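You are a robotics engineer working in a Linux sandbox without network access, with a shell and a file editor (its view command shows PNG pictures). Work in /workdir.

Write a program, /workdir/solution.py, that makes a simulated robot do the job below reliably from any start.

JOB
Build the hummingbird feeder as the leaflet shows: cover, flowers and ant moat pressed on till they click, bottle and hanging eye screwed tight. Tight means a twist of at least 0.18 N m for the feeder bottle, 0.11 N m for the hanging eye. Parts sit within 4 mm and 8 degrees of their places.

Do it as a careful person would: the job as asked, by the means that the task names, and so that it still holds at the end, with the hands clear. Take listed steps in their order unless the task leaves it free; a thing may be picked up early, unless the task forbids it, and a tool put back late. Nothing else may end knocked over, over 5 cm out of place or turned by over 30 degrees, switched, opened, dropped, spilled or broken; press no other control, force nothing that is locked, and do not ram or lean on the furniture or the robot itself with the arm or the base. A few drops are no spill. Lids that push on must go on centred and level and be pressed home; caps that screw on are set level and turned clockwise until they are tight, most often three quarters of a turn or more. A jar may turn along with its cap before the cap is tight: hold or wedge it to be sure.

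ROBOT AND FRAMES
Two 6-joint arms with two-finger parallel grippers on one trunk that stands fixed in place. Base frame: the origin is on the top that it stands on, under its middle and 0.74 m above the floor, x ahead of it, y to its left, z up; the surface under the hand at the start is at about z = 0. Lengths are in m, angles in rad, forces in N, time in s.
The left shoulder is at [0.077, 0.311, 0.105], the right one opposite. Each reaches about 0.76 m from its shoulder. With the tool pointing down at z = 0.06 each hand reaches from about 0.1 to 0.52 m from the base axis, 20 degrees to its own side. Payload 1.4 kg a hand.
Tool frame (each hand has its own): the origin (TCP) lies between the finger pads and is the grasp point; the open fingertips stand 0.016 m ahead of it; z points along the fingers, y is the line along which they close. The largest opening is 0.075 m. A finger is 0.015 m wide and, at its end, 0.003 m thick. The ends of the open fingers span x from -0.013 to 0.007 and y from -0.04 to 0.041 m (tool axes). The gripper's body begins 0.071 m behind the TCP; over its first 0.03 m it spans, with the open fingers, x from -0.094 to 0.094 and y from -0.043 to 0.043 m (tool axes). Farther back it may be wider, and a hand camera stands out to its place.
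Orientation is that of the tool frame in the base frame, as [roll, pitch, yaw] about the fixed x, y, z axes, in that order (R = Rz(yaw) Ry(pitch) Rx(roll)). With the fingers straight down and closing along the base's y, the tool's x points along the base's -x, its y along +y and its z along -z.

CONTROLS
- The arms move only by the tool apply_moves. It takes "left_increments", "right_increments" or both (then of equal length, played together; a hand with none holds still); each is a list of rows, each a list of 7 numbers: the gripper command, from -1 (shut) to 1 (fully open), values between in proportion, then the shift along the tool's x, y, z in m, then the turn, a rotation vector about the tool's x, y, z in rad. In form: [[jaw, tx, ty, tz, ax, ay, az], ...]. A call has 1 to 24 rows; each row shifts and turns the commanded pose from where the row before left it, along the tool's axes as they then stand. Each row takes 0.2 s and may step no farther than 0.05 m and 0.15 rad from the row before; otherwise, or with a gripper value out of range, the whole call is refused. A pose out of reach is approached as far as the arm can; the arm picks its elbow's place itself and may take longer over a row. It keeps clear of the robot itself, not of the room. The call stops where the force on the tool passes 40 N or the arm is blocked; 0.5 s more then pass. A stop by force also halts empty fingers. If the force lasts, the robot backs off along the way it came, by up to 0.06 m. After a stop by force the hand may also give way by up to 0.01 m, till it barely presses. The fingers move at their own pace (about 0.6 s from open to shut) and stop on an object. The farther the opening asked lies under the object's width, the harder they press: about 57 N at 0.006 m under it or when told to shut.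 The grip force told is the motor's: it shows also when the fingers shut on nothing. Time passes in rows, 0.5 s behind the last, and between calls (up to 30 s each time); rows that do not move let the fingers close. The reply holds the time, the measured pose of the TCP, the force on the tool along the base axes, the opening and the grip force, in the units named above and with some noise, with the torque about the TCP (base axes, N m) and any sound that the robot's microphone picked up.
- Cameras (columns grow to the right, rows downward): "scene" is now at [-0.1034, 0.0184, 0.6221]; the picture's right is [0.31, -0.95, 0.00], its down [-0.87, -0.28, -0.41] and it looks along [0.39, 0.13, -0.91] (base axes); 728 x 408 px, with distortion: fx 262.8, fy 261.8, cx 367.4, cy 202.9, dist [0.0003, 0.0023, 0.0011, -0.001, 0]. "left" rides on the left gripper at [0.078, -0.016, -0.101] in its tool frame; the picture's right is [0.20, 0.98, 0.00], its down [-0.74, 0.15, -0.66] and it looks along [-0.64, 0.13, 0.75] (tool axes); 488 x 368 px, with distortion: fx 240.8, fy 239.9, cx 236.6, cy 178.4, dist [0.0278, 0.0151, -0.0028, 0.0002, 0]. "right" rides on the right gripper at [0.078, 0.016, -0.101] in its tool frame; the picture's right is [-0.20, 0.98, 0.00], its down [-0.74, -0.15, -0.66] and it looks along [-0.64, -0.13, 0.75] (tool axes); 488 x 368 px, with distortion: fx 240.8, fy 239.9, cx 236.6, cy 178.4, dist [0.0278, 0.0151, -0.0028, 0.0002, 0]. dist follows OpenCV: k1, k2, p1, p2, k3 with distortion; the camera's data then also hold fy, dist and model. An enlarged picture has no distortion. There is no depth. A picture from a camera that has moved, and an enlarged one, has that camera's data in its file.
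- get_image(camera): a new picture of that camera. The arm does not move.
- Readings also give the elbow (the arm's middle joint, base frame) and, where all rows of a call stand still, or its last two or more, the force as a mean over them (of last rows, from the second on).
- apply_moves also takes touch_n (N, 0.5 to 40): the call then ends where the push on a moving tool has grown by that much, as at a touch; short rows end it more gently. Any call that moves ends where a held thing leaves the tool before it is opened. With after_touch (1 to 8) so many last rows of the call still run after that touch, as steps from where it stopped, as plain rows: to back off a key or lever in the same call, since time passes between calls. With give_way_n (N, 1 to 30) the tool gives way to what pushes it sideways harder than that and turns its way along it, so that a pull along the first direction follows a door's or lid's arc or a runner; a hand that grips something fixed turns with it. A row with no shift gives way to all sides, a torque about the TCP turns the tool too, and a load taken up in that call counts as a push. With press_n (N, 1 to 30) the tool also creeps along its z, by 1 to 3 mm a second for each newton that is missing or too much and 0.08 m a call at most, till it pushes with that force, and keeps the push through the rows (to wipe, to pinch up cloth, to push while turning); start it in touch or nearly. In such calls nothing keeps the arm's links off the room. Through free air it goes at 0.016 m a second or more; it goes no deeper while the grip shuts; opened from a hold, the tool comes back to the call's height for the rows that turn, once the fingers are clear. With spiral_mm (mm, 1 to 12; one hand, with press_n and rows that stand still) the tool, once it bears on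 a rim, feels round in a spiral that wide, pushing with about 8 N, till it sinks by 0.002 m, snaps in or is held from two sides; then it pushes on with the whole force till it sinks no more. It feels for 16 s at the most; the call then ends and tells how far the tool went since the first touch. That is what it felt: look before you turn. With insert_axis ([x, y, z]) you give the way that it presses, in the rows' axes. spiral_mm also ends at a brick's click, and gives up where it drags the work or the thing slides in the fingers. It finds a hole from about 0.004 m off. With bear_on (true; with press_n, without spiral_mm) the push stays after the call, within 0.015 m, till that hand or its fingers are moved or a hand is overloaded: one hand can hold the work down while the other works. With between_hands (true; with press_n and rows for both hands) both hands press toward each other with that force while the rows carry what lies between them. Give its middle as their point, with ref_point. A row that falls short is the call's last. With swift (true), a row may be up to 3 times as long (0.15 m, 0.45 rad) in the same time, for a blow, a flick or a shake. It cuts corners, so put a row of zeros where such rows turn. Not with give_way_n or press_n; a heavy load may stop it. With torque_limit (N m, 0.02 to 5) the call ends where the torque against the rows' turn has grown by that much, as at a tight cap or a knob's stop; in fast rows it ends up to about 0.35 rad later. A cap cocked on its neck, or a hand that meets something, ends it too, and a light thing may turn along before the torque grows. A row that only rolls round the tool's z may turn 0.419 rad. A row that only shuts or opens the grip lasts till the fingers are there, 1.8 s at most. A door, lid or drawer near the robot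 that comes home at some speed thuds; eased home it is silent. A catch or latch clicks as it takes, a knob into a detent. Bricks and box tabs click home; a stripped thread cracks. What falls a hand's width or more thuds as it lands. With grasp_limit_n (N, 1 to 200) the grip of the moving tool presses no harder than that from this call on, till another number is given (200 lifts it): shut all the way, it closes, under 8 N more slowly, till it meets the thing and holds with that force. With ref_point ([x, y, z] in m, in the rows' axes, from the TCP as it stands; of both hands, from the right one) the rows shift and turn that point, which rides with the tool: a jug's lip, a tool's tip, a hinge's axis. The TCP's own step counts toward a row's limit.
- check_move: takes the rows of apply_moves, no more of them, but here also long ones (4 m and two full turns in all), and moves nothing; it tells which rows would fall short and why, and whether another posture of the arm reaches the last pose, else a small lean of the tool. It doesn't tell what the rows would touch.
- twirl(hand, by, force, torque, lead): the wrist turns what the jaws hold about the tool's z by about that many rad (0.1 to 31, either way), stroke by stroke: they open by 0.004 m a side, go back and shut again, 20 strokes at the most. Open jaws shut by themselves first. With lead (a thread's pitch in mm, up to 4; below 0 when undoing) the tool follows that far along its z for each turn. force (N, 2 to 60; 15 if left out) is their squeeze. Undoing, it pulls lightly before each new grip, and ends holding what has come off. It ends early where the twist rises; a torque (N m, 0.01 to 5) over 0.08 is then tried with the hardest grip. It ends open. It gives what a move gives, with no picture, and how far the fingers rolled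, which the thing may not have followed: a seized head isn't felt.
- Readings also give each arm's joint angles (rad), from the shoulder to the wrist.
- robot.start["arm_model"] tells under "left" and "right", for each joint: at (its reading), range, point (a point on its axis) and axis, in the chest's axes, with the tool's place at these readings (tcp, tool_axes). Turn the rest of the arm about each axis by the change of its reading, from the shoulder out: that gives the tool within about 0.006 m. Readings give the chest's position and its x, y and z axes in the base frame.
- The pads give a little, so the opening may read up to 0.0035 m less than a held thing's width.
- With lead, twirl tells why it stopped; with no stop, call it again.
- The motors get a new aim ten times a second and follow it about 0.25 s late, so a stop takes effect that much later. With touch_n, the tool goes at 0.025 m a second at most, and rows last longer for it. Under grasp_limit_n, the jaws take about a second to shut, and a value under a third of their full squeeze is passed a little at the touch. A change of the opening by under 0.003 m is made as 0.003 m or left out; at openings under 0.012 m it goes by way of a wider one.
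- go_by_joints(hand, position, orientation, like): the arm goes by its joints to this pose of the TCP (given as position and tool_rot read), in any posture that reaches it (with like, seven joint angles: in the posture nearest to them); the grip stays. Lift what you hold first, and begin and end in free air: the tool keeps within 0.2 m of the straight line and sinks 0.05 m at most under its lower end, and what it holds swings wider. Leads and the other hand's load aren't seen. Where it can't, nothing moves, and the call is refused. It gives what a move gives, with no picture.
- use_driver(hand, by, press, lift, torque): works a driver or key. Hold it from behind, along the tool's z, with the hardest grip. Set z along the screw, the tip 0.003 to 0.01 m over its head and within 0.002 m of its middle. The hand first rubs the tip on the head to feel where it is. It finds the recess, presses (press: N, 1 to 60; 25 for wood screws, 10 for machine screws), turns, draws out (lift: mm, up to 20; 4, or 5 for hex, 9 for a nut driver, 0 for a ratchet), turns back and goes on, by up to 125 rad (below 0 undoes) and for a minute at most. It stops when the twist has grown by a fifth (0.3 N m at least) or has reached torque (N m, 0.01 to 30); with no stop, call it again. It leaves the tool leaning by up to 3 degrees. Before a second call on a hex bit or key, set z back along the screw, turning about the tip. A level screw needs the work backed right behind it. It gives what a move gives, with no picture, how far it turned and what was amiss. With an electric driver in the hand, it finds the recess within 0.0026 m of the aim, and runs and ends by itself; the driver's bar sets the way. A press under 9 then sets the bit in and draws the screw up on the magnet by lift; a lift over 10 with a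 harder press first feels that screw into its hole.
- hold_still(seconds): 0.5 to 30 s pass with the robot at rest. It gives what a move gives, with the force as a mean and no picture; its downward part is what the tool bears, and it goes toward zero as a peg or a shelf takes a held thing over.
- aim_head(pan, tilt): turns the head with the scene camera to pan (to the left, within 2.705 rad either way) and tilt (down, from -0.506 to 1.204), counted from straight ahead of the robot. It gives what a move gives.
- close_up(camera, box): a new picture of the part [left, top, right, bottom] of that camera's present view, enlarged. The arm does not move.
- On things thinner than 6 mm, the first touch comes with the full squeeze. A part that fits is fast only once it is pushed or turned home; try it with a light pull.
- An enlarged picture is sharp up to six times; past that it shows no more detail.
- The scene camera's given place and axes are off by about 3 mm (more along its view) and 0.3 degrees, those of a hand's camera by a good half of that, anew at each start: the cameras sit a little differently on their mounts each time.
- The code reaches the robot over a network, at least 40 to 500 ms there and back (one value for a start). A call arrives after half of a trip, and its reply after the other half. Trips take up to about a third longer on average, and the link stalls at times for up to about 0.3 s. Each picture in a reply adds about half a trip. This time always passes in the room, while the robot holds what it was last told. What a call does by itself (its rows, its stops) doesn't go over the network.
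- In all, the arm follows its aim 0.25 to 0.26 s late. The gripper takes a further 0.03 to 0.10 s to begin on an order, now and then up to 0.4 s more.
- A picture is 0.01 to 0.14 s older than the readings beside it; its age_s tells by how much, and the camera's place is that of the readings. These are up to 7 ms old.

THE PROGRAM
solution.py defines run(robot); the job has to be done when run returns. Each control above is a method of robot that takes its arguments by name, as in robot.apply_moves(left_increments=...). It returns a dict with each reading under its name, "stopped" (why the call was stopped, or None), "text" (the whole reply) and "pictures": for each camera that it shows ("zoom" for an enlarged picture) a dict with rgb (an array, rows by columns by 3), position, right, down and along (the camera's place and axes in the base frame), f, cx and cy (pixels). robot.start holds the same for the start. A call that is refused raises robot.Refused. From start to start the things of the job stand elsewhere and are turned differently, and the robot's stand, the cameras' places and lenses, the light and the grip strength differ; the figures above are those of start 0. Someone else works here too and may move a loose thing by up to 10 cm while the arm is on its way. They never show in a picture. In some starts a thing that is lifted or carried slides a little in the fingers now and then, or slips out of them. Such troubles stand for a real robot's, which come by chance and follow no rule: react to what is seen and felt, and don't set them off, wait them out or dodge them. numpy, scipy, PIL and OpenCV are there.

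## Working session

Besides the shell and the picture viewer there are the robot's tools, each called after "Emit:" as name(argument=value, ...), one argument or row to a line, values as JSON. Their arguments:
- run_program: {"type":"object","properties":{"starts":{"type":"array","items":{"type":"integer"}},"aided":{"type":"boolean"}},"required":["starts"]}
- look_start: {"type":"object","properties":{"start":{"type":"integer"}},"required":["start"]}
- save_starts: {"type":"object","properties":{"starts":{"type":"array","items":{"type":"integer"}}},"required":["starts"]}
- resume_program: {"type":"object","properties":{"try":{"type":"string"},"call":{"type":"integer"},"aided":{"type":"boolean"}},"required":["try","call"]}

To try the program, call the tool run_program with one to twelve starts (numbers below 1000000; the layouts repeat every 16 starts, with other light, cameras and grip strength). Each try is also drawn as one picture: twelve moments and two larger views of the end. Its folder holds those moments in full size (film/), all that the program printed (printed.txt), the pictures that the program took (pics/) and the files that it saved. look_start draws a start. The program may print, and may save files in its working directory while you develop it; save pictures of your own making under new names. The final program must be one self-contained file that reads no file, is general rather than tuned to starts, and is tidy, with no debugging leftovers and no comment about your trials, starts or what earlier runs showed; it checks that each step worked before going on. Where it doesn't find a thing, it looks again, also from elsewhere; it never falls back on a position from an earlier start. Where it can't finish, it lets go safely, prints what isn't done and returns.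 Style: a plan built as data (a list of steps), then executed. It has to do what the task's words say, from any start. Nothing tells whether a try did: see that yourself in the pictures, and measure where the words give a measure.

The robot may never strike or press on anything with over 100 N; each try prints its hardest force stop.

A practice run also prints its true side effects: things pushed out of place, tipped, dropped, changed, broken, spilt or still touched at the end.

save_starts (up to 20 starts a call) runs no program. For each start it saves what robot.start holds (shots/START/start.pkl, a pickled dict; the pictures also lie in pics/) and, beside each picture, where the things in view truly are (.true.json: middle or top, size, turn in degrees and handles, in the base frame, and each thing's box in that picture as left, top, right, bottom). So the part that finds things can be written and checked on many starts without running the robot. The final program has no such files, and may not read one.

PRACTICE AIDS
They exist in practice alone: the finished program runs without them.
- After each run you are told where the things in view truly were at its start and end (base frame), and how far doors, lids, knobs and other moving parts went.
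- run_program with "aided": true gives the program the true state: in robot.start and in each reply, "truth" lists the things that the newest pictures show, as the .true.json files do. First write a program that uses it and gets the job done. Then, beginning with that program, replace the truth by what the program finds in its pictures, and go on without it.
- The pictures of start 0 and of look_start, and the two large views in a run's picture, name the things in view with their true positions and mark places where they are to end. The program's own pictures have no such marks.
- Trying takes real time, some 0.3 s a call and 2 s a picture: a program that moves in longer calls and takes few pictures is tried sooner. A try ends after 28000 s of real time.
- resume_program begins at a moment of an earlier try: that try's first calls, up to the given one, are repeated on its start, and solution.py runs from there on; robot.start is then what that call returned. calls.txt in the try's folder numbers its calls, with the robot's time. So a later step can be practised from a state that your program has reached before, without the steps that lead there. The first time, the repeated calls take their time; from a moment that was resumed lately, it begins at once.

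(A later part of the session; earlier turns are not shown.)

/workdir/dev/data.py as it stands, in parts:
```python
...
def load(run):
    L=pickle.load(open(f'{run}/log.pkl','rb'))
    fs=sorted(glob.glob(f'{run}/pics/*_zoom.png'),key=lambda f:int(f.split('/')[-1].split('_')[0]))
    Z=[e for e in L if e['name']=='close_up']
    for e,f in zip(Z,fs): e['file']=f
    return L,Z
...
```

```bash
cd /workdir && cat src/i_hands.py src/j_fit.py src/k_screw.py
```

```text
from h_setup import *  # BUILD


# --------------------------------------------------------------------------------------
# Handling: choosing a hold, picking up, passing from arm to arm by way of the table, letting go
# --------------------------------------------------------------------------------------

SLANTS = np.arange(-0.2, 0.95, 0.1)
HOVER = 15 * MM
JAW_MARGIN = 16 * MM
RELAY_COST = 1.0
NO_WAY = 1e3


@dataclass
class Hold:
    """A grip with the hand's pose in the part's frame."""
    grip: Grip
    slant: float
    hand: np.ndarray

    def turned(self, angle):
        return Hold(self.grip, self.slant, spin(angle) @ self.hand)

    @property
    def opening(self):
        return min(WIDEST, self.grip.width * MM + JAW_MARGIN)


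@lru_cache
def holds_for(name):
    return [Hold(grip, slant, grip.hand(turn, slant))
            for grip in KINDS[name].grips for turn in grip.headings for slant in SLANTS]


class Handling(Survey):
    def overhang(self, thing, T, hands):
        """How far a thing at a pose stands up above the fingertips."""
        return thing.bulk(T)[:, 3].max() - hands[..., 2, 3] - FINGERTIP * hands[..., 2, 2]

    def efforts(self, arm, thing, T, at_seat=False, holds=None):
        """For each hold (rows) and each of its like turns (columns), how awkward it is with the thing at a pose."""
        holds, turns = holds or holds_for(thing.name), thing.kind.turns(at_seat)
        hands = T @ np.array([spin(turn) for turn in turns]) @ np.array([[hold.hand] for hold in holds])
        above = hands.copy()
        above[..., 2, 3] += np.maximum(self.overhang(thing, T, hands), thing.kind.entry * MM) + HOVER
        postures, offset = arm.solve(hands), arm.reading - arm.posture
        spare = np.minimum(leeway(postures + offset), leeway(arm.solve(above) + offset))
        cylinders = self.obstacles(arm, [thing])
        surrounds = (norm(cylinders[:, :2] - T[:2, 3]) < 5 * MM) & (cylinders[:, 3] > thing.bulk(T)[0, 3]) & at_seat
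        cylinders = np.vstack([cylinders[~surrounds], self.furniture()])
        room, widths = np.zeros(spare.shape), np.array([[hold.opening] for hold in holds])
        for width in np.unique(widths):
            some = (spare > 0.05) & (widths == width)
            if some.any():
                room[some] = self.clearance(arm, postures[some], width, cylinders, floor=-0.02)
        room = np.minimum(room, (hands @ arm.camera.nominal)[..., 2, 3] - LOW_THINGS - 0.022)
        reach = norm(hands[..., :2, 3] - arm.base[:2, 3])
        effort = (0.06 / np.maximum(spare, 0.01) + 4 * MM / np.maximum(room, MM) + 2 * reach ** 2
                  + 4 * (1 + hands[..., 2, 2]) + 0.05 * postures[..., 5] ** 2)
        usable = (room > 2 * MM) & np.array([[hold.grip.for_fitting or not at_seat] for hold in holds])
        return np.where(usable, effort, NO_WAY)

    def transfer(self, thing, origins, targets):
        """The cost, arm and hold of the easiest carry, given each arm's efforts at its two ends."""
        total = np.array([origin + target.min(1, keepdims=True) for origin, target in zip(origins, targets)])
        arm, hold, turn = np.unravel_index(total.argmin(), total.shape)
        return total.min(), self.arms[arm], holds_for(thing.name)[hold].turned(thing.kind.turns()[turn])

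    def free_spots(self, thing, count):
        """Poses on the bare table between the arms at which a thing may be set down."""
        dish, spots = self.all("dish")[0], []
        jig = apply(dish.pose, np.vstack([around(4, np.pi / 4) * 0.085, around(4) * 0.06]))
        cylinders = np.vstack([self.obstacles(self.arms[0], [thing]), self.furniture(), jig[:, [0, 1, 2, 2]] * [1, 1, 0, 0] + [0, 0, 0.045, 0]]
                              + [[*other.home[:2], 0.06, 0] for other in self.things if other.kind.rest and other.found])
        for x, y, turn in self.random.uniform([0.08, -0.2, -np.pi], [0.45, 0.25, np.pi], (3000, 3)):
            T = pose([x, y, 0]) @ spin(turn)
            if len(spots) < count and distances(thing.bulk(T)[:, [0, 1, 3, 2]] * [1, 1, 0, 1], cylinders) > 0.012:
                spots.append(T)
        return spots

    def next_carry(self, thing, goal):
        """The cost, arm and hold with which to carry a thing to its seat; also a spot where it
        has to be set down and taken anew, if that is the easier way."""
        origins = [self.efforts(arm, thing, thing.pose) for arm in self.arms]
        targets = [self.efforts(arm, thing, goal, at_seat=True) for arm in self.arms]
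        ways = [(*self.transfer(thing, origins, targets), None)]
        for spot in self.free_spots(thing, 60) if ways[0][0] > 2 + RELAY_COST else []:
            between = [self.efforts(arm, thing, spot) for arm in self.arms]
            cost, arm, hold = self.transfer(thing, origins, between)
            ways.append((cost + self.transfer(thing, between, targets)[0] + RELAY_COST, arm, hold, spot))
        return min(ways, key=lambda way: way[0])

    def move_jaws(self, arm, opening):
        arm.jaw = opening
        self.play(arm, [arm.aim] * 2)

    def ease_to(self, arm, aim, step):
        count = int(np.abs(aim - arm.aim).max() / step) + 2
        self.play(arm, [*np.linspace(arm.aim, aim, count)[1:], aim, aim])

    def relax(self, arm):
        """Take all strain off the joints where they stand."""
        for _ in range(3):
            if np.abs(arm.strain).max() > 0.6:
                self.ease_to(arm, arm.reading + arm.droop_and_friction(arm.reading)[0], 0.03)

    def make_way(self, arm):
        self.stand_aside(self.arms[arm is self.arms[0]])

    def align(self, arm, frame, measure, weights, tries):
        """Bring the hand or its load to a goal, which measure() finds anew after each move."""
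        for attempt in range(tries + 1):
            goal = measure()
            error = gap(frame.pose, goal)
            DEV.note("  align", error[:3] / MM, error[3:] / DEG, weights @ error)  # DEV
            if np.abs(weights @ error).max() < 1.1 + 0.15 * attempt or attempt == tries:
                return error
            self.trim(arm, frame, goal, weights)

    def locate(self, arm, thing):
        if not self.look_around(arm.camera, thing):
            thing.found = False
            raise Failure(f"the {thing.name} is not where it was")
        return thing.pose

    def take_hold(self, arm, thing, hold):
        self.make_way(arm)
        height = self.overhang(thing, thing.pose, thing.pose @ hold.hand) + HOVER
        arm.jaw = hold.opening
        self.travel(arm, arm.solve(raised(thing.pose @ hold.hand, height)))
        self.align(arm, arm.hand, lambda: raised(self.locate(arm, thing) @ hold.hand, height),
                   np.diag(1 / deviations(3, 8, 2.5, 3)), 3)
        self.straight(arm, raised(thing.pose @ hold.hand, 0.5 * MM))
        self.close_on(arm, thing, hold)

    def close_on(self, arm, thing, hold):
        self.align(arm, arm.hand, lambda: self.locate(arm, thing) @ hold.hand,
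                   np.diag(1 / deviations(1.2, 1.0 + hold.grip.depth / 12, 1.2, 2 if thing.kind.folds else 6)), 3)
        self.move_jaws(arm, (hold.grip.width - 1.5) * MM if thing.kind.soft else 0.0)
        DEV.note("gripped", thing.name, arm.opening / MM, hold.grip.width)  # DEV
        if not -4 < arm.opening / MM - hold.grip.width < 3:
            raise Failure(f"the fingers did not close on the {thing.name}")
        thing.attach(arm.hand)
        thing.loosen(deviations(0.7, 0.5, 1.2, 1.5))
        arm.load, arm.hold = thing, hold
        if thing.kind.soft:
            across, share = thing.local[1, :3], 1 - arm.opening / MM / hold.grip.width
            thing.squashed = ring_shape(pose(turn=np.eye(3) - share * np.outer(across, across)))

    def pick(self, arm, thing, hold):
        self.take_hold(arm, thing, hold)
        self.straight(arm, raised(arm.hand.pose, max(thing.kind.entry * MM + HOVER, 0.025)), 4 * MM, free=False)
        self.check_load(arm)

    def check_load(self, arm):
        """See how the load lies in the fingers."""
        thing = arm.load
        if arm.opening < 1.5 * MM or not self.look_around(arm.camera, thing):
            raise Failure(f"the {thing.name} has slipped from the fingers")

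    def release(self, arm, host=None, opening=None):
        """Open the fingers; the load stays on its host, or on the table."""
        self.relax(arm)
        thing, arm.load = arm.load, None
        thing.squashed = None
        thing.attach(host)
        thing.loosen(deviations(0.7, 1.5, 1.5, 1.5))
        self.move_jaws(arm, min(WIDEST, opening or arm.opening + 12 * MM))

    def withdraw(self, arm, thing):
        height = self.overhang(thing, thing.pose, arm.hand.pose) + HOVER
        if height > 0:
            self.straight(arm, raised(arm.hand.pose, height))

    def set_down(self, arm, spot):
        thing = arm.load
        self.travel(arm, arm.solve(raised(spot, HOVER + 10 * MM) @ inv(thing.local)))
        self.check_load(arm)
        self.straight(arm, raised(spot, -3 * MM) @ inv(thing.local), 4 * MM, free=False)
        self.release(arm)
        thing.place(None, pose([*thing.pose[:2, 3], 0]) @ spin(heading(thing.pose)), deviations(3, 0.5, 0.3, 3))
        self.withdraw(arm, thing)
from i_hands import *  # BUILD


# --------------------------------------------------------------------------------------
# Fitting: entering a seat, pressing home, screwing tight
# --------------------------------------------------------------------------------------

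@dataclass
class Seat:
    """Where a part belongs, in the frame of the part that takes it."""
    host: Thing
    local: np.ndarray
    landmarks: tuple = ()

    @property
    def pose(self):
        return self.host.pose @ self.local

    def nearest(self, thing):
        """The seated pose that is turned most nearly as the thing is now."""
        turn = heading(inv(self.pose) @ thing.pose)
        return self.pose @ spin(turn - wrap(turn, 2 * np.pi / thing.kind.folds) if thing.kind.keyed else turn)

    def offset(self, thing):
        """How far the thing is from being seated, in the seat's axes."""
        return gap(np.eye(4), inv(self.nearest(thing)) @ thing.pose)


class Fitting(Handling):
    def present(self, arm, seat):
        """Carry the load to a place above its seat."""
        thing = arm.load
        turns = thing.kind.turns(at_seat=True)
        effort = self.efforts(arm, thing, seat.pose, at_seat=True, holds=[Hold(arm.hold.grip, 0, inv(thing.local))])[0]
        goal = seat.pose @ spin(turns[effort.argmin()])
        self.travel(arm, arm.solve(raised(goal, thing.kind.entry * MM + HOVER) @ inv(thing.local)))

    def find_seat(self, arm, seat):
        for _ in range(3):
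            if any([self.look(arm.camera, thing) for thing in (*seat.landmarks, seat.host)]):
                return
            arm.loosen(3 * arm.STRAY)
        raise Failure(f"the {seat.host.name} cannot be seen")

    def measure(self, arm, seat):
        """Look at the load and its seat; returns the load's offset from being seated."""
        self.check_load(arm)
        self.find_seat(arm, seat)
        DEV.note("  offset", seat.offset(arm.load)[:3] / MM, seat.offset(arm.load)[3:] / DEG)  # DEV
        return seat.offset(arm.load)

    def hover(self, arm, seat, height, tolerance, tries):
        """Line the load up at a height from which the shoulder alone swings it into the seat's mouth."""
        thing = arm.load
        swing = arm.jacobian(thing.pose[:3, 3])[:, 1]
        swing /= swing[2]

        def goal():
            self.measure(arm, seat)
            return nudge(seat.nearest(thing) @ pose(UP * thing.kind.entry * MM), swing * height)

        self.align(arm, thing, goal, (np.eye(6) - np.outer(swing - np.eye(6)[2], np.eye(6)[2])) / tolerance[:, None], tries)

    def dip(self, arm, seat, depth):
        """Swing the load down by the shoulder alone, to a depth below the seat's mouth."""
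        thing = arm.load
        drop = seat.offset(thing)[2] - thing.kind.entry * MM + depth
        step = -np.eye(6)[1] * drop / arm.jacobian(thing.pose[:3, 3])[2, 1]
        self.follow(arm, arm.reading + np.outer([0.5, 1], step), free=False)

    def enter(self, arm, seat):
        """Bring the load into the mouth of its seat."""
        mouth = arm.load.kind.entry * MM
        self.measure(arm, seat)
        for attempt in range(8):
            self.lower(arm, seat, mouth + 3.5 * MM)
            self.hover(arm, seat, 3.2 * MM, deviations(0.4 if attempt else 0.6, 2, 0.9, 1.3 if arm.load.kind.keyed else 8), 3)
            self.dip(arm, seat, 4.5 * MM)
            if self.measure(arm, seat)[2] < mouth - 2 * MM:
                return
        raise Failure(f"the {arm.load.name} did not enter its seat")

    def lower(self, arm, seat, height):
        """Move the load straight to a height over its seated pose."""
        thing = arm.load
        self.straight(arm, seat.nearest(thing) @ pose(UP * height) @ inv(thing.local), 3 * MM, free=False)

    def push(self, arm, force, point):
        """Bear straight down on a point with a force."""
        J = arm.jacobian(point)
        sinking = np.linalg.solve(J, [0, 0, -1, 0, 0, 0])
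        droop, friction = arm.droop_and_friction(arm.reading)
        self.ease_to(arm, arm.reading + droop + np.clip(sinking, -1, 1) * friction - J[2] * force / STIFFNESS, 0.015)

    def press(self, arm, point):
        """Push harder and harder until a snap is heard; tells whether it was."""
        for force in (6, 14, 21, 28, 34):
            if "snap" not in arm.heard:
                self.push(arm, force, point)
                DEV.note("  pushed", force, arm.force, arm.heard)  # DEV
        self.relax(arm)
        return "snap" in arm.heard
from j_fit import *  # BUILD


# --------------------------------------------------------------------------------------
# Screwing
# --------------------------------------------------------------------------------------

BEARING_DOWN = 9.0  # newtons, while turning


class Screwing(Fitting):
    def orbit(self, seat, hand, angles, pitch=0.0):
        """The poses of a hand that goes round the axis of a seat, along a thread."""
        axis = seat.pose
        return np.array([axis @ pose(UP * pitch * a / (2 * np.pi), UP * a) @ inv(axis) @ hand for a in angles])

    def scope(self, arm, seat, hand, way):
        """How far a hand can go round a seat, anticlockwise (1) or clockwise (-1)."""
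        angles = np.arange(0, 4.4, 0.05)
        spare = leeway(arm.solve(self.orbit(seat, hand, way * angles)) + arm.reading - arm.posture)
        return angles[np.cumprod(spare > min(0.1, spare[0] - 0.005)) > 0][-1]

    def turn(self, arm, seat, start, angles, **options):
        """Turn the hand clockwise through angles, counted from its starting pose, while it bears down."""
        hands = self.orbit(seat, start, [angles[0] + 0.05, *angles], arm.load.kind.pitch * MM)
        readings, aims = arm.readings_for(arm.solve(hands)), []
        for before, reading in zip(readings, readings[1:]):
            droop, friction = arm.droop_and_friction(reading)
            J = joint_motions(link_frames(arm.carrier, arm.true_joints(reading)), seat.pose[:3, 3])
            strain = np.clip(10 * unit(reading - before), -1, 1)
            aims.append(reading + droop + strain * friction - J[2] * BEARING_DOWN / STIFFNESS)
        return self.play(arm, aims, **options)

    def stroke(self, arm, seat, twist):
        """Turn the load as far as the arm can: briskly while the thread has far to go, and then
        bit by bit. Tells whether it has become tight."""
        thing = arm.load
        start = arm.hand.pose
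        self.push(arm, BEARING_DOWN - 3, seat.pose[:3, 3])
        free_run = (self.measure(arm, seat)[2] / MM - 1.0) / thing.kind.pitch * 2 * np.pi
        start = arm.hand.pose
        scope = self.scope(arm, seat, start, -1)
        DEV.note("stroke", scope, free_run)  # DEV
        if min(scope, free_run) > 0.2:
            self.turn(arm, seat, start, -np.arange(0.1, min(scope, free_run) + 0.01, 0.1), torque_limit=0.4)
        stalled = 0
        for _ in range(120):
            turned = wrap(heading(start @ inv(arm.hand.pose)) - 2) + 2
            DEV.note("  turned", turned * 1000, arm.moment * 100, arm.force, seat.offset(thing)[:3] / MM, (arm.aim - arm.reading) * 1000, level=1)  # DEV
            stalled = stalled + 1 if arm.moment[2] > twist else 0
            if stalled == 2 or turned > scope - 0.08 and not stalled:
                break
            self.turn(arm, seat, start, [-turned - 0.02 - 1.25 * twist / STIFFNESS[5]])
        return stalled == 2

    def regrip(self, arm, seat):
        """Let go, swing back as far as the arm can, and take hold again."""
        thing, slant = arm.load, arm.hold.slant
        holds = [hold.turned(turn) for hold in holds_for(thing.name) if hold.slant == slant for turn in thing.kind.turns()]
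        self.release(arm, seat.host, max(hold.opening for hold in holds))
        start = arm.hand.pose
        angles = np.array([wrap(heading(thing.pose @ hold.hand @ inv(start)) - 2) + 2 for hold in holds])
        best = np.where(angles < self.scope(arm, seat, start, 1), angles, -9).argmax()
        hands = self.orbit(seat, thing.pose @ holds[best].hand, -np.arange(0, angles[best], 0.12)[::-1])
        self.follow(arm, arm.readings_for(arm.solve(hands)))
        self.find_seat(arm, seat)
        self.close_on(arm, thing, holds[best])

    def screw(self, arm, seat, twist):
        for _ in range(50):
            if self.stroke(arm, seat, twist):
                return True
            self.regrip(arm, seat)
        return False
```

```bash
cd /workdir && cat dev/dev.py dev/ed.py; echo ------; cat solution.py; echo ------; cat tmp/sol_ring.py; echo -----; cat tmp/a.py; ls tmp runs
```

```text
"""Development hooks (not part of the final program)."""
import sys,os,pickle,builtins,time,re
os.environ.setdefault('OMP_NUM_THREADS','1')
sys.path[:0]=['/workdir/src','/workdir/dev','/workdir']
import numpy as np,cv2
from c_vision import *
def fmt(v):
    if isinstance(v,(float,np.floating)): return f'{v:.2f}'
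    if isinstance(v,np.ndarray): return '['+' '.join(f'{x:.1f}' for x in v.ravel())+']'
    return str(v)
def overlay(P,items,blockers=(),s=1.5,gain=1.0):
    im=cv2.resize(np.clip(P.rgb[:,:,::-1]*gain,0,255).astype(np.uint8),None,fx=s,fy=s,interpolation=cv2.INTER_CUBIC)
    for i,(sh,T) in enumerate(items):
        e=P.visible_edges(sh,T,[x for j,x in enumerate(items) if j!=i]+list(blockers),4)
        px=(P.project(apply(T,e.points))+0.5)*s-0.5
        for p,l in zip(px,e.outer): cv2.circle(im,(int(p[0]*16),int(p[1]*16)),10,(0,255,255) if l else (255,255,0),-1,cv2.LINE_AA,4)
    return im
KNOWN=re.compile(r'^(time_s|(left|right)_|chest|head pan|(left|right) joints allow)')
class Spy:
    def __init__(s,robot,dev): s._r=robot;s._d=dev;s.start=robot.start;s.Refused=robot.Refused
    def __getattr__(s,name):
        def f(**k):
            r=getattr(s._r,name)(**k);d=s._d;d.n+=1
            if 'time_s' in r:d.t=r['time_s']
            if r.get('truth'): d.truth=r['truth']
            pickle.dump((d.n,name,k,{a:b for a,b in r.items() if a!='pictures'}),d.calls)
            if name not in('close_up','get_image'):
                x=[l for l in r['text'].split('\n') if l and not KNOWN.match(l) and not l.startswith('truth')]
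                if x or r['stopped']: d.note('!!',name,r['stopped'],' | '.join(x)[:400])
            return r
        return f
class Dev:
    n=0;t=0;truth=None;log=None
    def begin(s,robot):
        s.log=open('log.txt','w',buffering=1);s.calls=open('calls.pkl','wb',buffering=0);os.makedirs('fits',exist_ok=True);s.t0=time.time();s.n=0
        s.truth=s.truth0=robot.start.get('truth');return Spy(robot,s)
    def note(s,*a,level=0):
        line=f'{s.n:4d} {s.t:6.1f} '+'.'*level+' '.join(fmt(v) for v in a)
        print(line,file=s.log)
    def say(s,*a): s.note(*a);print(' '.join(fmt(v) for v in a))
    def looked(s,w,P,cam,thing,expected,fit,surprise):
        g=gap(expected,fit.pose)
        s.note('look',cam.name,thing.name,'sup',fit.support,fit.count,'sur',round(surprise),'d',g[:3]/MM,g[3:]/DEG,'at',thing.local[:3,3]/MM,lean(thing.pose)/DEG,level=1)
        if s.log:
            bl=w.blockers(cam,thing)
            cv2.imwrite(f'fits/{s.n:04d}_{thing.name}.jpg',overlay(P,[(thing.shape,fit.pose)],bl))
            back=inv(cam.pose)
            pickle.dump(dict(png=cv2.imencode('.png',P.rgb)[1],f=P.f,middle=P.middle,cam=cam.name,campose=cam.pose,name=thing.name,expected=expected,fit=fit.pose,support=fit.support,held=any(a.load is thing for a in w.arms),
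                others=[(o.name,back@o.pose) for o in w.things if o.found and o is not thing],hands=[(a.opening,back@a.hand.pose) for a in w.arms]),open(f'fits/{s.n:04d}_{thing.name}.pkl','wb'))
    def played(s,w,arm,reply): s.note('  at',arm.name,arm.hand.pose[:3,3]/MM,'F',arm.force,'M',arm.moment*100,'w',arm.opening/MM,'strain',arm.strain,level=2)
    def shot(s,w,cam,T,r,tag):
        P=w.snap(cam,T+around(8)@cam.pose[:3,:3].T*r);cv2.imwrite(f'fits/{s.n:04d}_{tag}.png',P.rgb[:,:,::-1])
    def checkpoint(s,w,tag):
        d={k:v for k,v in w.__dict__.items() if k!='robot'};pickle.dump((s.n,d),open(f'cp_{tag}.pkl','wb'));s.note('CHECKPOINT',tag,'call',s.n)
    def resume(s,cls,robot,file):
        n,d=pickle.load(open(file,'rb'));w=cls.__new__(cls);w.__dict__.update(d);w.robot=robot;s.n=n;[t.__dict__.setdefault("squashed",None) for t in w.things];[a.__dict__.setdefault("ripple",np.zeros(6)) for a in w.arms];return w
DEV=builtins.DEV=Dev()
def calls(run):
    f=open(f'{run}/calls.pkl','rb');C={}
    while True:
        try: n,name,k,r=pickle.load(f)
        except Exception: return C
        C[n]=(name,k,r)
def loadfit(f):
    from b_parts import KINDS,gripper_shape,BOARD
    d=pickle.load(open(f,'rb'));d['P']=Picture(dict(rgb=cv2.imdecode(d['png'],1),f=d['f'],cx=d['middle'][0]+.5,cy=d['middle'][1]+.5))
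    d['block']=[(KINDS[n].shape,T) for n,T in d['others']]+[(gripper_shape(round(o,4)),T) for o,T in d['hands']];d['T']=d['fit'];d['file']=f
    W=d['campose']@d['fit']
    if d['name'] in('flower','eye','bottle') and W[2,3]<0.011: d['block'].append((BOARD,inv(d['campose'])@pose([*W[:2,3],0])))
    return d
def sub(file,*pairs):
    p='/workdir/'+file;s=open(p).read()
    for a,b in zip(pairs[::2],pairs[1::2]):
        if isinstance(a,tuple):
            i=s.index(a[0]);j=s.index(a[1],i+1) if a[1] else len(s);s=s[:i]+b+s[j:]
        else:
            assert s.count(a)>=1,('missing',a);s=s.replace(a,b)
    open(p,'w').write(s)
------
import sys;sys.path.insert(0,'/workdir/dev')
from dev import *
from k_screw import *
import k_screw
Z=lambda z,x=0:pose([x*MM,0,z*MM])
def run(robot):
    w=DEV.resume(Screwing,DEV.begin(robot),'/workdir/runs/025_start0/cp_g15.pkl')
    moat=w.all('moat')[0];seat=Seat(moat,Z(23));t=w.all('eye')[0];arm=w.arms[0]
    def tr():
        w.robot.get_image(camera='scene');return [x['yaw'] for x in DEV.truth if x['name'].split()[-1] in('eye','moat','bottle','cover')]
    for s,F in enumerate((20,28)):
        k_screw.BEARING_DOWN=F
        w.push(arm,6,seat.pose[:3,3]);w.measure(arm,seat);w.push(arm,F-3,seat.pose[:3,3]);w.push(arm,F-3,seat.pose[:3,3])
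        start=arm.hand.pose
        for k in range(24):
            a=0.06 if k<16 else 0.09
            turned=heading(start@inv(arm.hand.pose))
            DEV.note('forced',a,turned/DEG,arm.moment*100,arm.force,arm.opening/MM,arm.heard,tr())
            if arm.heard or turned>1.55:break
            w.turn(arm,seat,start,[-turned-a])
        w.relax(arm);DEV.note('relaxed',heading(start@inv(arm.hand.pose))/DEG,tr())
        w.measure(arm,seat)
        if w.scope(arm,seat,arm.hand.pose,-1)<0.5:break
------
import sys;sys.path.insert(0,'/workdir/dev')
from dev import *
from j_fit import *
Z=lambda z,x=0:pose([x*MM,0,z*MM])
def run(robot):
    w=DEV.resume(Fitting,DEV.begin(robot),'/workdir/runs/015_start0/cp_flower.pkl')
    arm=w.arms[0];cover=w.all('cover')[0]
    def done():
        w.release(arm,seat.host);w.withdraw(arm,t)
        if t.name=='ring':t.place(cover,seat.local,deviations(.5,2,3,1))
        w.find_seat(arm,seat);w.look_around(arm.camera,t);o=seat.offset(t);DEV.say('off',o[:3]/MM,o[3:]/DEG,arm.heard);t.fitted=True
    seat=Seat(cover,pose(around(4,np.pi/4)[1]*.042+UP*2.6*MM));t=w.all('flower')[1];arm.heard=''
    c,arm,h=w.transfer(t,*[[w.efforts(a,t,t.pose,True) for a in w.arms]]*2)
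    w.take_hold(arm,t,h);w.press(arm,t.pose[:3,3]);done()
    seat=Seat(cover,Z(10.7));t=w.all('ring')[0];arm.heard=''
    c,arm,h,spot=w.next_carry(t,raised(seat.pose,.017));w.pick(arm,t,h);DEV.checkpoint(w,'ringheld');w.present(arm,seat)
    w.hover(arm,seat,HOVER,deviations(2,8,1,2),2)
    w.lower(arm,seat,20*MM);w.hover(arm,seat,3*MM,deviations(.4,1.5,.8,1.2),5)
    w.lower(arm,seat,14*MM);w.measure(arm,seat);done()
    DEV.shot(w,arm.camera,t.pose[:3,3],0.03,'ring');DEV.checkpoint(w,'ring')
    seat=Seat(cover,Z(14.7));t=w.all('bottle')[0]
    c,arm,h,spot=w.next_carry(t,seat.pose);w.pick(arm,t,h)
    DEV.shot(w,w.scene,seat.pose[:3,3],0.03,'ring')
    w.present(arm,seat)
    w.hover(arm,seat,HOVER,deviations(2,8,1,2),2)
    DEV.shot(w,arm.camera,t.pose[:3,3],0.04,'over');DEV.shot(w,w.scene,t.pose[:3,3],0.04,'over');DEV.checkpoint(w,'overbottle')
    w.lower(arm,seat,16*MM);w.hover(arm,seat,3*MM,deviations(.4,1.5,.8,1.2),5)
    w.lower(arm,seat,7*MM);w.measure(arm,seat);w.push(arm,5,t.pose[:3,3]);w.measure(arm,seat);DEV.checkpoint(w,'inbottle')
-----
import sys;sys.path.insert(0,'/workdir/dev')
from dev import *
from k_screw import *
w=DEV.resume(Screwing,None,'/workdir/runs/025_start0/cp_g15.pkl')
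L,R=w.arms;ang=np.arange(-np.pi,np.pi,0.05)
G=Grip((0,0,20),50,5,0)
for d in ((0.288,0.15),(0.288,0.25),(0.238,0.15),(0.38,0.185)):
    moat=pose([*d,0.139]);eye=raised(moat,0.023)
    b=np.arctan2(*(R.base[:2,3]-d)[::-1])
    print(d)
    for s in (1.4,1.57,1.75):
      for dh in (0,0.3,0.6):
        H=moat@G.hand(b+dh,s);q=R.solve(H);q2=R.solve(H@pose([0,0,-0.05]));A=carried(H,hand_spheres(R,0.049))
        out=[]
        for sl in (0.4,0.5,0.6,0.7):
            ok=np.ones(len(ang),bool)
            for g in (Grip((0,0,32),5.7,10,15),Grip((0,0,28),31.5,5,15)):
                E=np.array([eye@g.hand(a,sl) for a in ang]);B=carried(E,hand_spheres(L,0.043))
                c=(norm(B[:,:,None,:3]-A[:,:3])-B[:,:,None,3]-A[:,3]).min((1,2))
                ok&=(leeway(L.solve(E))>0.1)&(c>0.004)
            out.append(ok.sum()*.05)
        print('  ',s,dh,fmt(min(leeway(q),leeway(q2))),fmt(q),fmt(np.array(out)),fmt(c.max()*1000),fmt((A[:,2]-A[:,3]).min()*1000))
runs:
002_start0
003_start0
004_start0
005_start0
006_start12
006_start5
007_start12
008_start0
009_start0
009_start1
009_start15
010_start0
010_start15
011_start0
012_start0
013_start0
014_start0
015_start0
016_start0
017_start0
018_start0
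019_start0
020_start0
021_start0
022_start0
023_start0
024_start0
025_start0
026_start0
027_start0
028_start0

tmp:
a.png
a.py
arm_12.pkl
arm_t5.pkl
b.png
b.py
c.png
c.py
d.png
dishV.pkl
e.py
em.py
em0.pkl
em2.py
em3.py
p1.py
parts.pkl
sol_ring.py
```

View /workdir/start0/pics/000_scene.png

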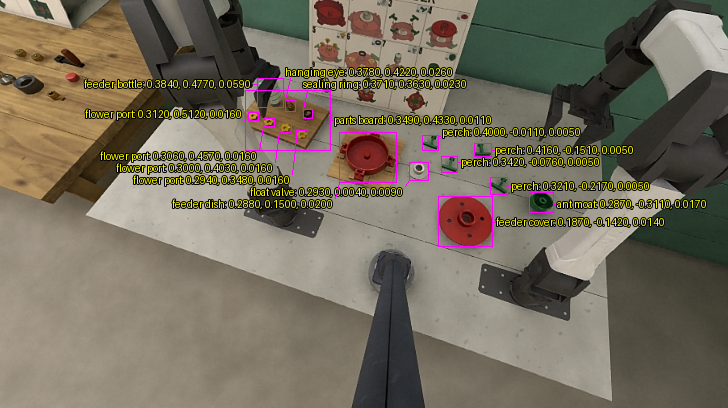

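```bash
cd /workdir && sed -i 's/b=np.arctan2(\*(R.base\[:2,3\]-d)\[::-1\])/b=np.arctan2(*(d-R.base[:2,3])[::-1])/; s/for dh in (0,0.3,0.6)/for dh in (-0.3,0,0.3)/' tmp/a.py && python3 tmp/a.py; python3 -c "
import json
for t in json.load(open('shots/0/pics/000_scene.true.json')) if isinstance(json.load(open('shots/0/pics/000_scene.true.json')),list) else json.load(open('shots/0/pics/000_scene.true.json')).values(): print(str(t)[:2500])
" | cut -c1-220 | head -30
```

```text
(0.288, 0.15)
   1.4 -0.3 0.73 [1.2 0.1 1.9 -0.3 0.4 0.1] [1.2 1.1 1.0 1.0] 7.72 73.77
   1.4 0 0.66 [1.1 0.1 2.0 -0.3 0.0 0.0] [1.5 1.4 1.2 1.2] 7.72 73.77
   1.4 0.3 0.73 [1.0 0.1 1.9 -0.3 -0.4 -0.1] [1.7 1.5 1.5 1.6] 7.72 73.77
   1.57 -0.3 0.57 [1.3 0.2 2.1 -0.7 0.5 0.0] [1.6 1.7 1.7 1.7] 14.51 51.83
   1.57 0 0.50 [1.1 0.2 2.1 -0.7 0.0 0.0] [1.9 2.0 2.0 2.0] 14.51 51.83
   1.57 0.3 0.57 [0.9 0.2 2.1 -0.7 -0.5 -0.0] [2.0 2.1 2.2 2.2] 14.51 51.83
   1.75 -0.3 0.07 [1.3 0.3 2.1 -1.1 0.5 -0.1] [2.0 1.8 1.7 1.8] 19.32 31.29
   1.75 0 0.09 [1.1 0.3 2.2 -1.1 0.0 -0.0] [2.0 2.1 2.0 2.1] 19.32 31.29
   1.75 0.3 0.07 [0.9 0.3 2.1 -1.1 -0.5 0.1] [2.0 2.1 2.2 2.2] 19.32 31.29
(0.288, 0.25)
   1.4 -0.3 0.84 [1.3 0.4 1.5 -0.2 0.4 0.1] [0.8 0.7 0.6 0.6] 7.38 73.77
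   1.4 0 1.02 [1.2 0.4 1.6 -0.2 -0.0 0.0] [1.1 1.0 0.9 0.9] 7.38 73.77
   1.4 0.3 0.84 [1.1 0.4 1.5 -0.2 -0.4 -0.1] [1.4 1.2 1.2 1.2] 7.38 73.77
   1.57 -0.3 0.66 [1.3 0.5 1.7 -0.6 0.4 0.0] [1.2 1.3 1.3 1.2] 14.61 51.83
   1.57 0 0.64 [1.2 0.4 1.7 -0.6 0.0 0.0] [1.5 1.6 1.6 1.6] 14.61 51.83
   1.57 0.3 0.66 [1.1 0.5 1.7 -0.6 -0.4 -0.0] [1.8 1.9 1.9 1.9] 14.61 51.83
   1.75 -0.3 0.23 [1.3 0.6 1.7 -0.9 0.4 -0.1] [1.8 1.4 1.4 1.4] 19.12 31.29
   1.75 0 0.23 [1.2 0.5 1.8 -0.9 0.0 0.0] [1.8 1.7 1.7 1.7] 19.12 31.29
   1.75 0.3 0.23 [1.1 0.6 1.7 -0.9 -0.4 0.1] [1.8 2.0 2.0 2.0] 19.12 31.29
(0.238, 0.15)
   1.4 -0.3 0.66 [1.3 0.1 2.0 -0.3 0.4 0.1] [1.4 1.2 1.1 1.1] 7.65 73.77
   1.4 0 0.59 [1.2 0.0 2.1 -0.3 0.0 0.0] [1.7 1.5 1.4 1.4] 7.65 73.77
   1.4 0.3 0.66 [1.0 0.1 2.0 -0.3 -0.4 -0.1] [1.7 1.6 1.6 1.7] 7.65 73.77
   1.57 -0.3 0.49 [1.4 0.1 2.2 -0.7 0.5 0.0] [1.8 1.8 1.8 1.8] 14.63 51.83
   1.57 0 0.43 [1.2 0.1 2.2 -0.7 0.0 0.0] [1.9 2.0 2.1 2.1] 14.63 51.83
   1.57 0.3 0.49 [1.0 0.1 2.2 -0.7 -0.5 -0.0] [1.9 2.0 2.1 2.1] 14.63 51.83
   1.75 -0.3 0.05 [1.4 0.3 2.2 -1.1 0.5 -0.1] [1.9 1.9 1.9 1.9] 19.22 31.29
   1.75 0 0.07 [1.2 0.2 2.3 -1.1 0.0 -0.0] [1.9 2.0 2.1 2.1] 19.22 31.29
   1.75 0.3 0.05 [1.0 0.3 2.2 -1.1 -0.5 0.1] [1.9 2.0 2.1 2.1] 19.22 31.29
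(0.38, 0.185)
   1.4 -0.3 0.84 [1.1 0.4 1.6 -0.2 0.4 0.1] [0.8 0.7 0.7 0.7] 7.54 73.77
   1.4 0 0.96 [1.0 0.4 1.7 -0.3 0.0 0.0] [1.1 1.0 1.0 1.0] 7.54 73.77
   1.4 0.3 0.84 [0.9 0.4 1.6 -0.2 -0.4 -0.1] [1.4 1.2 1.2 1.2] 7.54 73.77
   1.57 -0.3 0.64 [1.1 0.4 1.7 -0.6 0.4 0.0] [1.2 1.3 1.4 1.4] 14.60 51.83
   1.57 0 0.62 [1.0 0.4 1.8 -0.6 0.0 0.0] [1.6 1.6 1.7 1.7] 14.60 51.83
   1.57 0.3 0.64 [0.9 0.4 1.7 -0.6 -0.4 -0.0] [1.9 1.9 2.0 2.0] 14.60 51.83
   1.75 -0.3 0.21 [1.1 0.5 1.8 -1.0 0.4 -0.1] [2.0 1.4 1.4 1.5] 19.09 31.29
   1.75 0 0.20 [1.0 0.5 1.9 -1.0 0.0 -0.0] [2.0 1.7 1.7 1.8] 19.09 31.29
   1.75 0.3 0.21 [0.9 0.5 1.8 -1.0 -0.4 0.1] [2.0 2.0 2.0 2.1] 19.09 31.29
0.0
[{'name': 'float valve', 'centre': [0.293, 0.004, 0.009], 'size': [0.054, 0.054, 0.018], 'yaw': -90.0, 'tilt': 0, 'foot_top_z': [0.0, 0.018], 'box': [409, 162, 428, 180]}, {'name': 'perch', 'centre': [0.4, -0.011, 0.005]
```

```bash
cd /workdir && ls runs/013_start0 runs/015_start0 runs/023_start0; du -sh runs; df -h . | tail -1; grep -v '^ *[0-9]* *[0-9.]* \.' runs/013_start0/log.txt | sed -n '30,110p' | cut -c1-150; ls -la --time-style=full-iso runs/009_start*/log.txt runs/009_start*/fits | grep -E 'log.txt|_dish.jpg' | head -20
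```

```text
runs/013_start0:
calls.pkl
calls.txt
cp_cal.pkl
cp_overcover.pkl
film
film.png
fits
log.txt
pics
printed.txt
solution.py

runs/015_start0:
calls.pkl
calls.txt
cp_cover.pkl
cp_flower.pkl
film
film.png
fits
log.txt
pics
printed.txt
solution.py

runs/023_start0:
calls.pkl
calls.txt
cp_bottle.pkl
cp_moat.pkl
cp_overmoat.pkl
film
film.png
fits
log.txt
pics
printed.txt
solution.py
924M	runs
/dev/vda        252G  2.5G   79G   4% /
  93  132.5 calibrated left [-14.6 2.1 6.6 47.6 -41.3 -9.0 0.0 -0.1 -0.7 -1.6 -0.9 0.0 1.6 -0.0 0.2 1.3 -0.7 -0.2] [17.5 -1.0 -1.3 4.4 -9.9 -0.2] [-0.
  96  146.2 CHECKPOINT cal call 96
  96  146.2 valve 0.96 left 0.10 False
  99  155.6   align [-1.7 -0.4 2.7] [0.1 -0.0 -0.8]
 101  158.1   align [-0.6 0.2 -1.7] [-0.0 0.2 -0.8]
 103  160.6   align [-0.1 -0.1 1.0] [-0.3 -0.2 0.5]
 104  162.2 gripped valve 27.00 28
 109  170.1   offset [0.8 -0.6 30.9] [-0.5 -0.1 0.0]
 109  170.1   align [-1.0 0.1 -1.9] [0.3 0.3 0.0]
 112  173.3   offset [0.8 -0.5 17.0] [0.0 0.0 0.0]
 112  173.3   align [-0.9 0.0 -0.5] [0.0 -0.0 -0.0]
 115  176.0   offset [0.2 -0.0 17.1] [0.1 0.1 -0.0]
 115  176.0   align [-0.2 -0.1 -0.6] [-0.1 -0.1 -0.0]
 118  178.8   offset [0.5 -0.5 9.3] [0.1 0.1 -0.0]
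 121  181.6   offset [0.4 0.2 0.3] [0.3 0.1 -0.0]
 126  187.2 off [0.3 0.3 0.1] [-0.2 -0.1 0.0]
 126  187.2 perch 1.85 left 0.10 False
 128  193.7   align [0.0 -0.8 2.0] [0.2 -0.6 0.5]
 130  196.1   align [-0.6 0.6 -1.5] [0.1 0.3 0.0]
 132  198.5   align [-0.0 -0.2 -0.3] [0.0 0.2 0.2]
 133  199.9 gripped perch 6.00 6.80
 139  212.0   offset [0.8 -0.0 27.8] [-0.3 -0.1 -0.2]
 139  212.0   align [-0.8 0.0 0.2] [0.3 0.1 0.2]
 142  215.1   offset [1.5 0.1 16.4] [0.1 -0.0 -0.0]
 142  215.1   align [-1.5 -0.1 -0.9] [-0.1 0.0 0.0]
 145  218.0   offset [-0.1 -0.1 14.1] [-0.0 0.6 -0.9]
 145  218.0   align [0.1 0.1 1.4] [0.0 -0.6 0.9]
 148  220.5   offset [0.2 -0.3 8.2] [-0.1 0.2 -0.1]
 151  223.4   offset [0.2 -0.3 0.3] [0.0 0.2 -0.2]
 156  228.8 off [-0.6 -0.0 1.3] [-0.4 4.1 0.1]
 156  228.8 perch 2.95 right 0.00 True
 160  242.8   align [0.9 -0.7 1.0] [-0.4 -0.6 0.2]
 162  245.2   align [-2.4 -1.1 -0.6] [-0.0 -0.0 0.3]
 164  247.7   align [-0.3 -0.3 -0.7] [0.1 -0.2 -0.0]
 165  249.1 gripped perch 4.90 5.40
 174  268.7 perch 0.97 left 0.00 False
 180  288.9   align [2.0 -1.1 1.4] [-0.4 -0.4 0.4]
 182  291.4   align [0.1 1.3 -0.8] [-0.1 -0.1 0.1]
 184  293.8   align [-0.5 -0.2 0.1] [-0.4 0.0 0.1]
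 185  295.2 gripped perch 6.00 6.80
 191  307.5   offset [0.6 -2.2 27.1] [-0.1 -0.1 0.3]
 191  307.5   align [-2.2 -0.6 0.9] [-0.1 0.1 -0.3]
 194  310.4   offset [0.2 0.5 29.7] [0.1 -0.1 0.1]
 194  310.4   align [0.5 -0.2 -1.7] [-0.1 -0.1 -0.1]
 197  313.5   offset [-0.3 0.2 15.8] [0.2 0.1 -0.2]
 197  313.5   align [0.2 0.3 -0.3] [0.1 -0.2 0.2]
 200  316.0   offset [-0.4 -0.2 10.1] [-0.1 -0.0 0.1]
 203  318.9   offset [0.0 -1.0 -0.2] [-0.1 0.4 0.5]
 208  324.2 off [-0.4 -0.2 1.8] [1.1 3.6 0.2]
 208  324.2 perch 1.28 left 0.20 False
 211  331.5   align [0.9 -1.5 -1.3] [-0.1 -0.0 0.1]
 213  333.9   align [1.8 -1.3 -0.3] [-0.6 -0.3 0.2]
 215  336.1   align [1.8 -1.2 -0.3] [-0.6 -0.3 0.2]
 217  338.6   align [1.8 -1.2 -0.2] [-0.6 -0.2 0.2]
 219  341.0   align [-0.1 1.0 -0.2] [-0.1 0.2 -0.3]
 220  342.4 gripped perch 6.00 6.80
 225  350.4   offset [-0.4 -1.3 27.9] [-0.1 0.4 0.5]
 225  350.4   align [-0.4 -1.3 0.1] [-0.1 0.4 -0.5]
 228  353.5   offset [-0.6 1.4 15.4] [0.2 -0.1 0.1]
 228  353.5   align [-0.6 1.4 0.1] [0.2 -0.1 -0.1]
 231  355.8   offset [-0.1 1.0 15.3] [-0.1 -0.1 -0.6]
 231  355.8   align [-0.1 1.0 0.2] [-0.1 -0.1 0.6]
 234  358.7   offset [-0.6 -0.4 15.4] [-0.3 0.1 0.2]
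 234  358.7   align [-0.6 -0.4 0.1] [-0.3 0.1 -0.2]
 237  361.6   offset [-0.1 -0.0 15.3] [-0.2 -0.0 0.2]
 237  361.6   align [-0.1 -0.0 0.2] [-0.2 -0.0 -0.2]
 240  364.5   offset [-0.4 0.1 8.3] [0.0 0.0 -0.2]
 243  367.6   offset [-0.4 0.6 0.1] [0.0 -0.1 0.2]
 248  372.9 off [-0.5 0.4 1.7] [-0.6 4.2 0.1]
 248  372.9 perch 1.46 right 0.10 False
 252  387.6   align [1.7 0.1 2.2] [0.2 -0.2 0.0]
 254  390.1   align [0.3 -0.1 -0.6] [0.1 0.0 -0.1]
 255  391.5 gripped perch 6.00 6.80
 260  399.2   offset [-1.5 1.8 27.4] [-0.1 -0.1 0.3]
 260  399.2   align [-1.8 -1.5 0.6] [0.1 -0.1 -0.3]
 263  402.4   offset [-1.4 0.1 16.1] [0.1 0.2 0.0]
 263  402.4   align [-0.1 -1.4 -0.6] [-0.2 0.1 -0.0]
 266  405.4   offset [-0.0 0.2 14.6] [0.2 -0.1 -0.0]
 266  405.4   align [-0.2 -0.0 0.9] [0.1 0.2 0.0]
 269  408.4   offset [-0.4 0.2 8.7] [0.2 0.1 0.1]
 272  411.2   offset [0.3 0.3 -0.3] [0.3 0.0 -0.2]
-rw-r--r-- 1 agent agent 9115 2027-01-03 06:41:59.555088830 +0000 runs/009_start0/log.txt
-rw-r--r-- 1 agent agent 9033 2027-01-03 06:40:50.514103921 +0000 runs/009_start1/log.txt
-rw-r--r-- 1 agent agent  710 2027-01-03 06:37:04.842586186 +0000 runs/009_start15/log.txt
-rw-r--r-- 1 agent agent 135695 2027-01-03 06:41:05.742575368 +0000 0149_dish.jpg
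-rw-r--r-- 1 agent agent 133700 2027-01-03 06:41:11.382575114 +0000 0152_dish.jpg
-rw-r--r-- 1 agent agent 101768 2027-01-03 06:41:24.489024084 +0000 0159_dish.jpg
-rw-r--r-- 1 agent agent 104544 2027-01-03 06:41:30.526574255 +0000 0163_dish.jpg
-rw-r--r-- 1 agent agent 116710 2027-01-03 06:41:34.611604028 +0000 0166_dish.jpg
-rw-r--r-- 1 agent agent 105857 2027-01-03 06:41:41.823752913 +0000 0170_dish.jpg
-rw-r--r-- 1 agent agent 129804 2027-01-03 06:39:59.766578330 +0000 0148_dish.jpg
-rw-r--r-- 1 agent agent 129882 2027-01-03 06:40:04.766578106 +0000 0151_dish.jpg
-rw-r--r-- 1 agent agent 120739 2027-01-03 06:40:16.782577566 +0000 0157_dish.jpg
-rw-r--r-- 1 agent agent 129415 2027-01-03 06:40:22.214577322 +0000 0161_dish.jpg
-rw-r--r-- 1 agent agent 134623 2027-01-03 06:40:26.926577111 +0000 0164_dish.jpg
-rw-r--r-- 1 agent agent 132816 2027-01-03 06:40:34.218576783 +0000 0168_dish.jpg
```

```bash
cd /workdir && for r in 013 015 023 024 025; do echo "== $r"; tail -n +4 runs/${r}_start0/solution.py; done; stat -c '%w %y %n' runs/009_start*/log.txt
```

```text
== 013
Z=lambda z,x=0:pose([x*MM,0,z*MM])
def run(robot):
    w=Fitting(DEV.begin(robot));w.prepare();DEV.checkpoint(w,'cal')
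    dish=w.all('dish')[0]
    for name,seat in [('valve',Seat(dish,Z(4)))]+[('perch',Seat(dish,spin(k*np.pi/2)@Z(11.8,62.7))) for k in range(4)]+[('cover',Seat(dish,Z(21)))]:
        t=min([t for t in w.all(name) if not t.fitted],key=lambda t:w.next_carry(t,seat.pose)[0])
        while 1:
            c,arm,h,spot=w.next_carry(t,seat.pose);DEV.say(name,c,arm.name,h.slant,spot is not None)
            w.pick(arm,t,h)
            if spot is None:break
            w.set_down(arm,spot)
        w.present(arm,seat)
        if name=='cover':
            w.hover(arm,seat,HOVER,deviations(2,8,1,2),2);DEV.checkpoint(w,'overcover');return
        w.enter(arm,seat)
        w.lower(arm,seat,-2*MM)
        w.measure(arm,seat)
        w.release(arm,seat.host);w.withdraw(arm,t)
        w.look(arm.camera,seat.host);w.look_around(arm.camera,t);o=seat.offset(t);DEV.say('off',o[:3]/MM,o[3:]/DEG);t.fitted=True
== 015
Z=lambda z,x=0:pose([x*MM,0,z*MM])
def run(robot):
    w=DEV.resume(Fitting,DEV.begin(robot),'/workdir/runs/013_start0/cp_overcover.pkl')
    for a in w.arms:a.heard=''
    dish=w.all('dish')[0];arm=w.arms[0];t=cover=arm.load;seat=Seat(dish,Z(22),w.all('perch'))
    def trial():
        arm.heard=''
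        w.enter(arm,seat)
        w.lower(arm,seat,0*MM);w.measure(arm,seat)
        w.press(arm,t.pose[:3,3]);w.measure(arm,seat)
        w.release(arm,seat.host);w.withdraw(arm,t)
        w.find_seat(arm,seat);w.look_around(arm.camera,t);o=seat.offset(t);DEV.say('off',o[:3]/MM,o[3:]/DEG,arm.heard);t.fitted=True
        DEV.checkpoint(w,t.name)
    trial()
    for k in range(4):
        seat=Seat(cover,pose(around(4,np.pi/4)[k]*.042+UP*1.8*MM));t=w.all('flower')[k]
        c,arm,h,spot=w.next_carry(t,seat.pose);w.pick(arm,t,h);w.present(arm,seat)
        trial()
== 023
Z=lambda z,x=0:pose([x*MM,0,z*MM])
def run(robot):
    w=DEV.resume(Screwing,DEV.begin(robot),'/workdir/runs/022_start0/cp_g1.pkl')
    arm=w.arms[0];t=arm.load;cover=w.all('cover')[0];seat=Seat(cover,Z(12.8))
    def done():
        w.release(arm,seat.host,arm.hold.opening);w.withdraw(arm,t)
        w.find_seat(arm,seat);w.look_around(arm.camera,t);o=seat.offset(t);DEV.say('off',o[:3]/MM,o[3:]/DEG,arm.heard);t.fitted=True
    w.screw(arm,seat,0.36);done();DEV.checkpoint(w,'bottle')
    bottle=t;seat=Seat(bottle,Z(97));t=w.all('moat')[0]
    while True:
        c,arm,h,spot=w.next_carry(t,seat.pose);DEV.say(c,arm.name,h.slant,spot);w.pick(arm,t,h)
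        if spot is None:break
        w.set_down(arm,spot)
    w.present(arm,seat);arm.heard=''
    w.hover(arm,seat,HOVER,deviations(2,8,1,8),2)
    DEV.shot(w,arm.camera,t.pose[:3,3],0.04,'over');DEV.shot(w,w.scene,t.pose[:3,3],0.04,'over');DEV.checkpoint(w,'overmoat')
    w.enter(arm,seat);w.lower(arm,seat,0);w.measure(arm,seat);w.press(arm,t.pose[:3,3]);w.measure(arm,seat);done();DEV.checkpoint(w,'moat')
    moat=t;seat=Seat(moat,Z(23.5));t=w.all('eye')[0]
    c,arm,h,spot=w.next_carry(t,seat.pose);DEV.say(c,arm.name,h.slant,spot);w.pick(arm,t,h)
    w.present(arm,seat);arm.heard=''
    w.hover(arm,seat,HOVER,deviations(2,8,1,8),2)
    DEV.shot(w,arm.camera,t.pose[:3,3],0.04,'over');DEV.checkpoint(w,'overeye')
    w.lower(arm,seat,13.5*MM);w.hover(arm,seat,3.2*MM,deviations(.4,2,.9,8),3);w.dip(arm,seat,4.5*MM);w.measure(arm,seat);w.push(arm,5,t.pose[:3,3]);w.measure(arm,seat);DEV.checkpoint(w,'ineye')
== 024
Z=lambda z,x=0:pose([x*MM,0,z*MM])
def run(robot):
    w=DEV.resume(Screwing,DEV.begin(robot),'/workdir/runs/023_start0/cp_moat.pkl')
    moat=w.all('moat')[0];seat=Seat(moat,Z(23.5));t=w.all('eye')[0]
    c,arm,h,spot=w.next_carry(t,seat.pose);DEV.say(c,arm.name,h.slant,spot);w.pick(arm,t,h)
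    w.present(arm,seat);arm.heard=''
    w.hover(arm,seat,HOVER,deviations(2,8,1,8),2)
    DEV.shot(w,arm.camera,t.pose[:3,3],0.03,'over');DEV.checkpoint(w,'overeye')
    w.lower(arm,seat,13.5*MM);w.hover(arm,seat,3.2*MM,deviations(.4,2,.9,8),3);w.dip(arm,seat,4.5*MM);w.measure(arm,seat);w.push(arm,5,t.pose[:3,3]);w.measure(arm,seat);DEV.checkpoint(w,'ineye')
== 025
Z=lambda z,x=0:pose([x*MM,0,z*MM])
def run(robot):
    w=DEV.resume(Screwing,DEV.begin(robot),'/workdir/runs/024_start0/cp_overeye.pkl')
    moat=w.all('moat')[0];seat=Seat(moat,Z(23));t=w.all('eye')[0];arm=w.arms[0];T0=t.pose
    moat.loosen(deviations(.3,1,.3,1))
    for k in range(14):
        g=nudge(T0,w.random.normal(0,1,6)*deviations(1.2,0,0,0));n=DEV.n;w.trim(arm,t,g,np.diag(1/deviations(.5,2,.9,8)));print(DEV.n-n,fmt(gap(t.pose,g)[:3]/MM),end=' ')
    w.enter(arm,seat);DEV.checkpoint(w,'ineye')
    for k in range(30):
        if w.stroke(arm,seat,0.24):break
        w.regrip(arm,seat);DEV.checkpoint(w,f'g{k}')
    DEV.checkpoint(w,'tight');w.measure(arm,seat)
    start=arm.hand.pose
    for a in np.arange(0.05,0.25,0.01):
        turned=heading(start@inv(arm.hand.pose));w.turn(arm,seat,start,[-turned-a])
        DEV.note('forced',a,turned*1000,arm.moment*100,arm.force,arm.opening/MM,arm.heard)
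        if 'crack' in arm.heard or leeway(arm.reading)<0.03:break
    w.relax(arm)
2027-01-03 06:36:54.338586658 +0000 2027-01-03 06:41:59.555088830 +0000 runs/009_start0/log.txt
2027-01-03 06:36:55.106586623 +0000 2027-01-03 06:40:50.514103921 +0000 runs/009_start1/log.txt
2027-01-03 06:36:55.278586616 +0000 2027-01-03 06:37:04.842586186 +0000 runs/009_start15/log.txt
```

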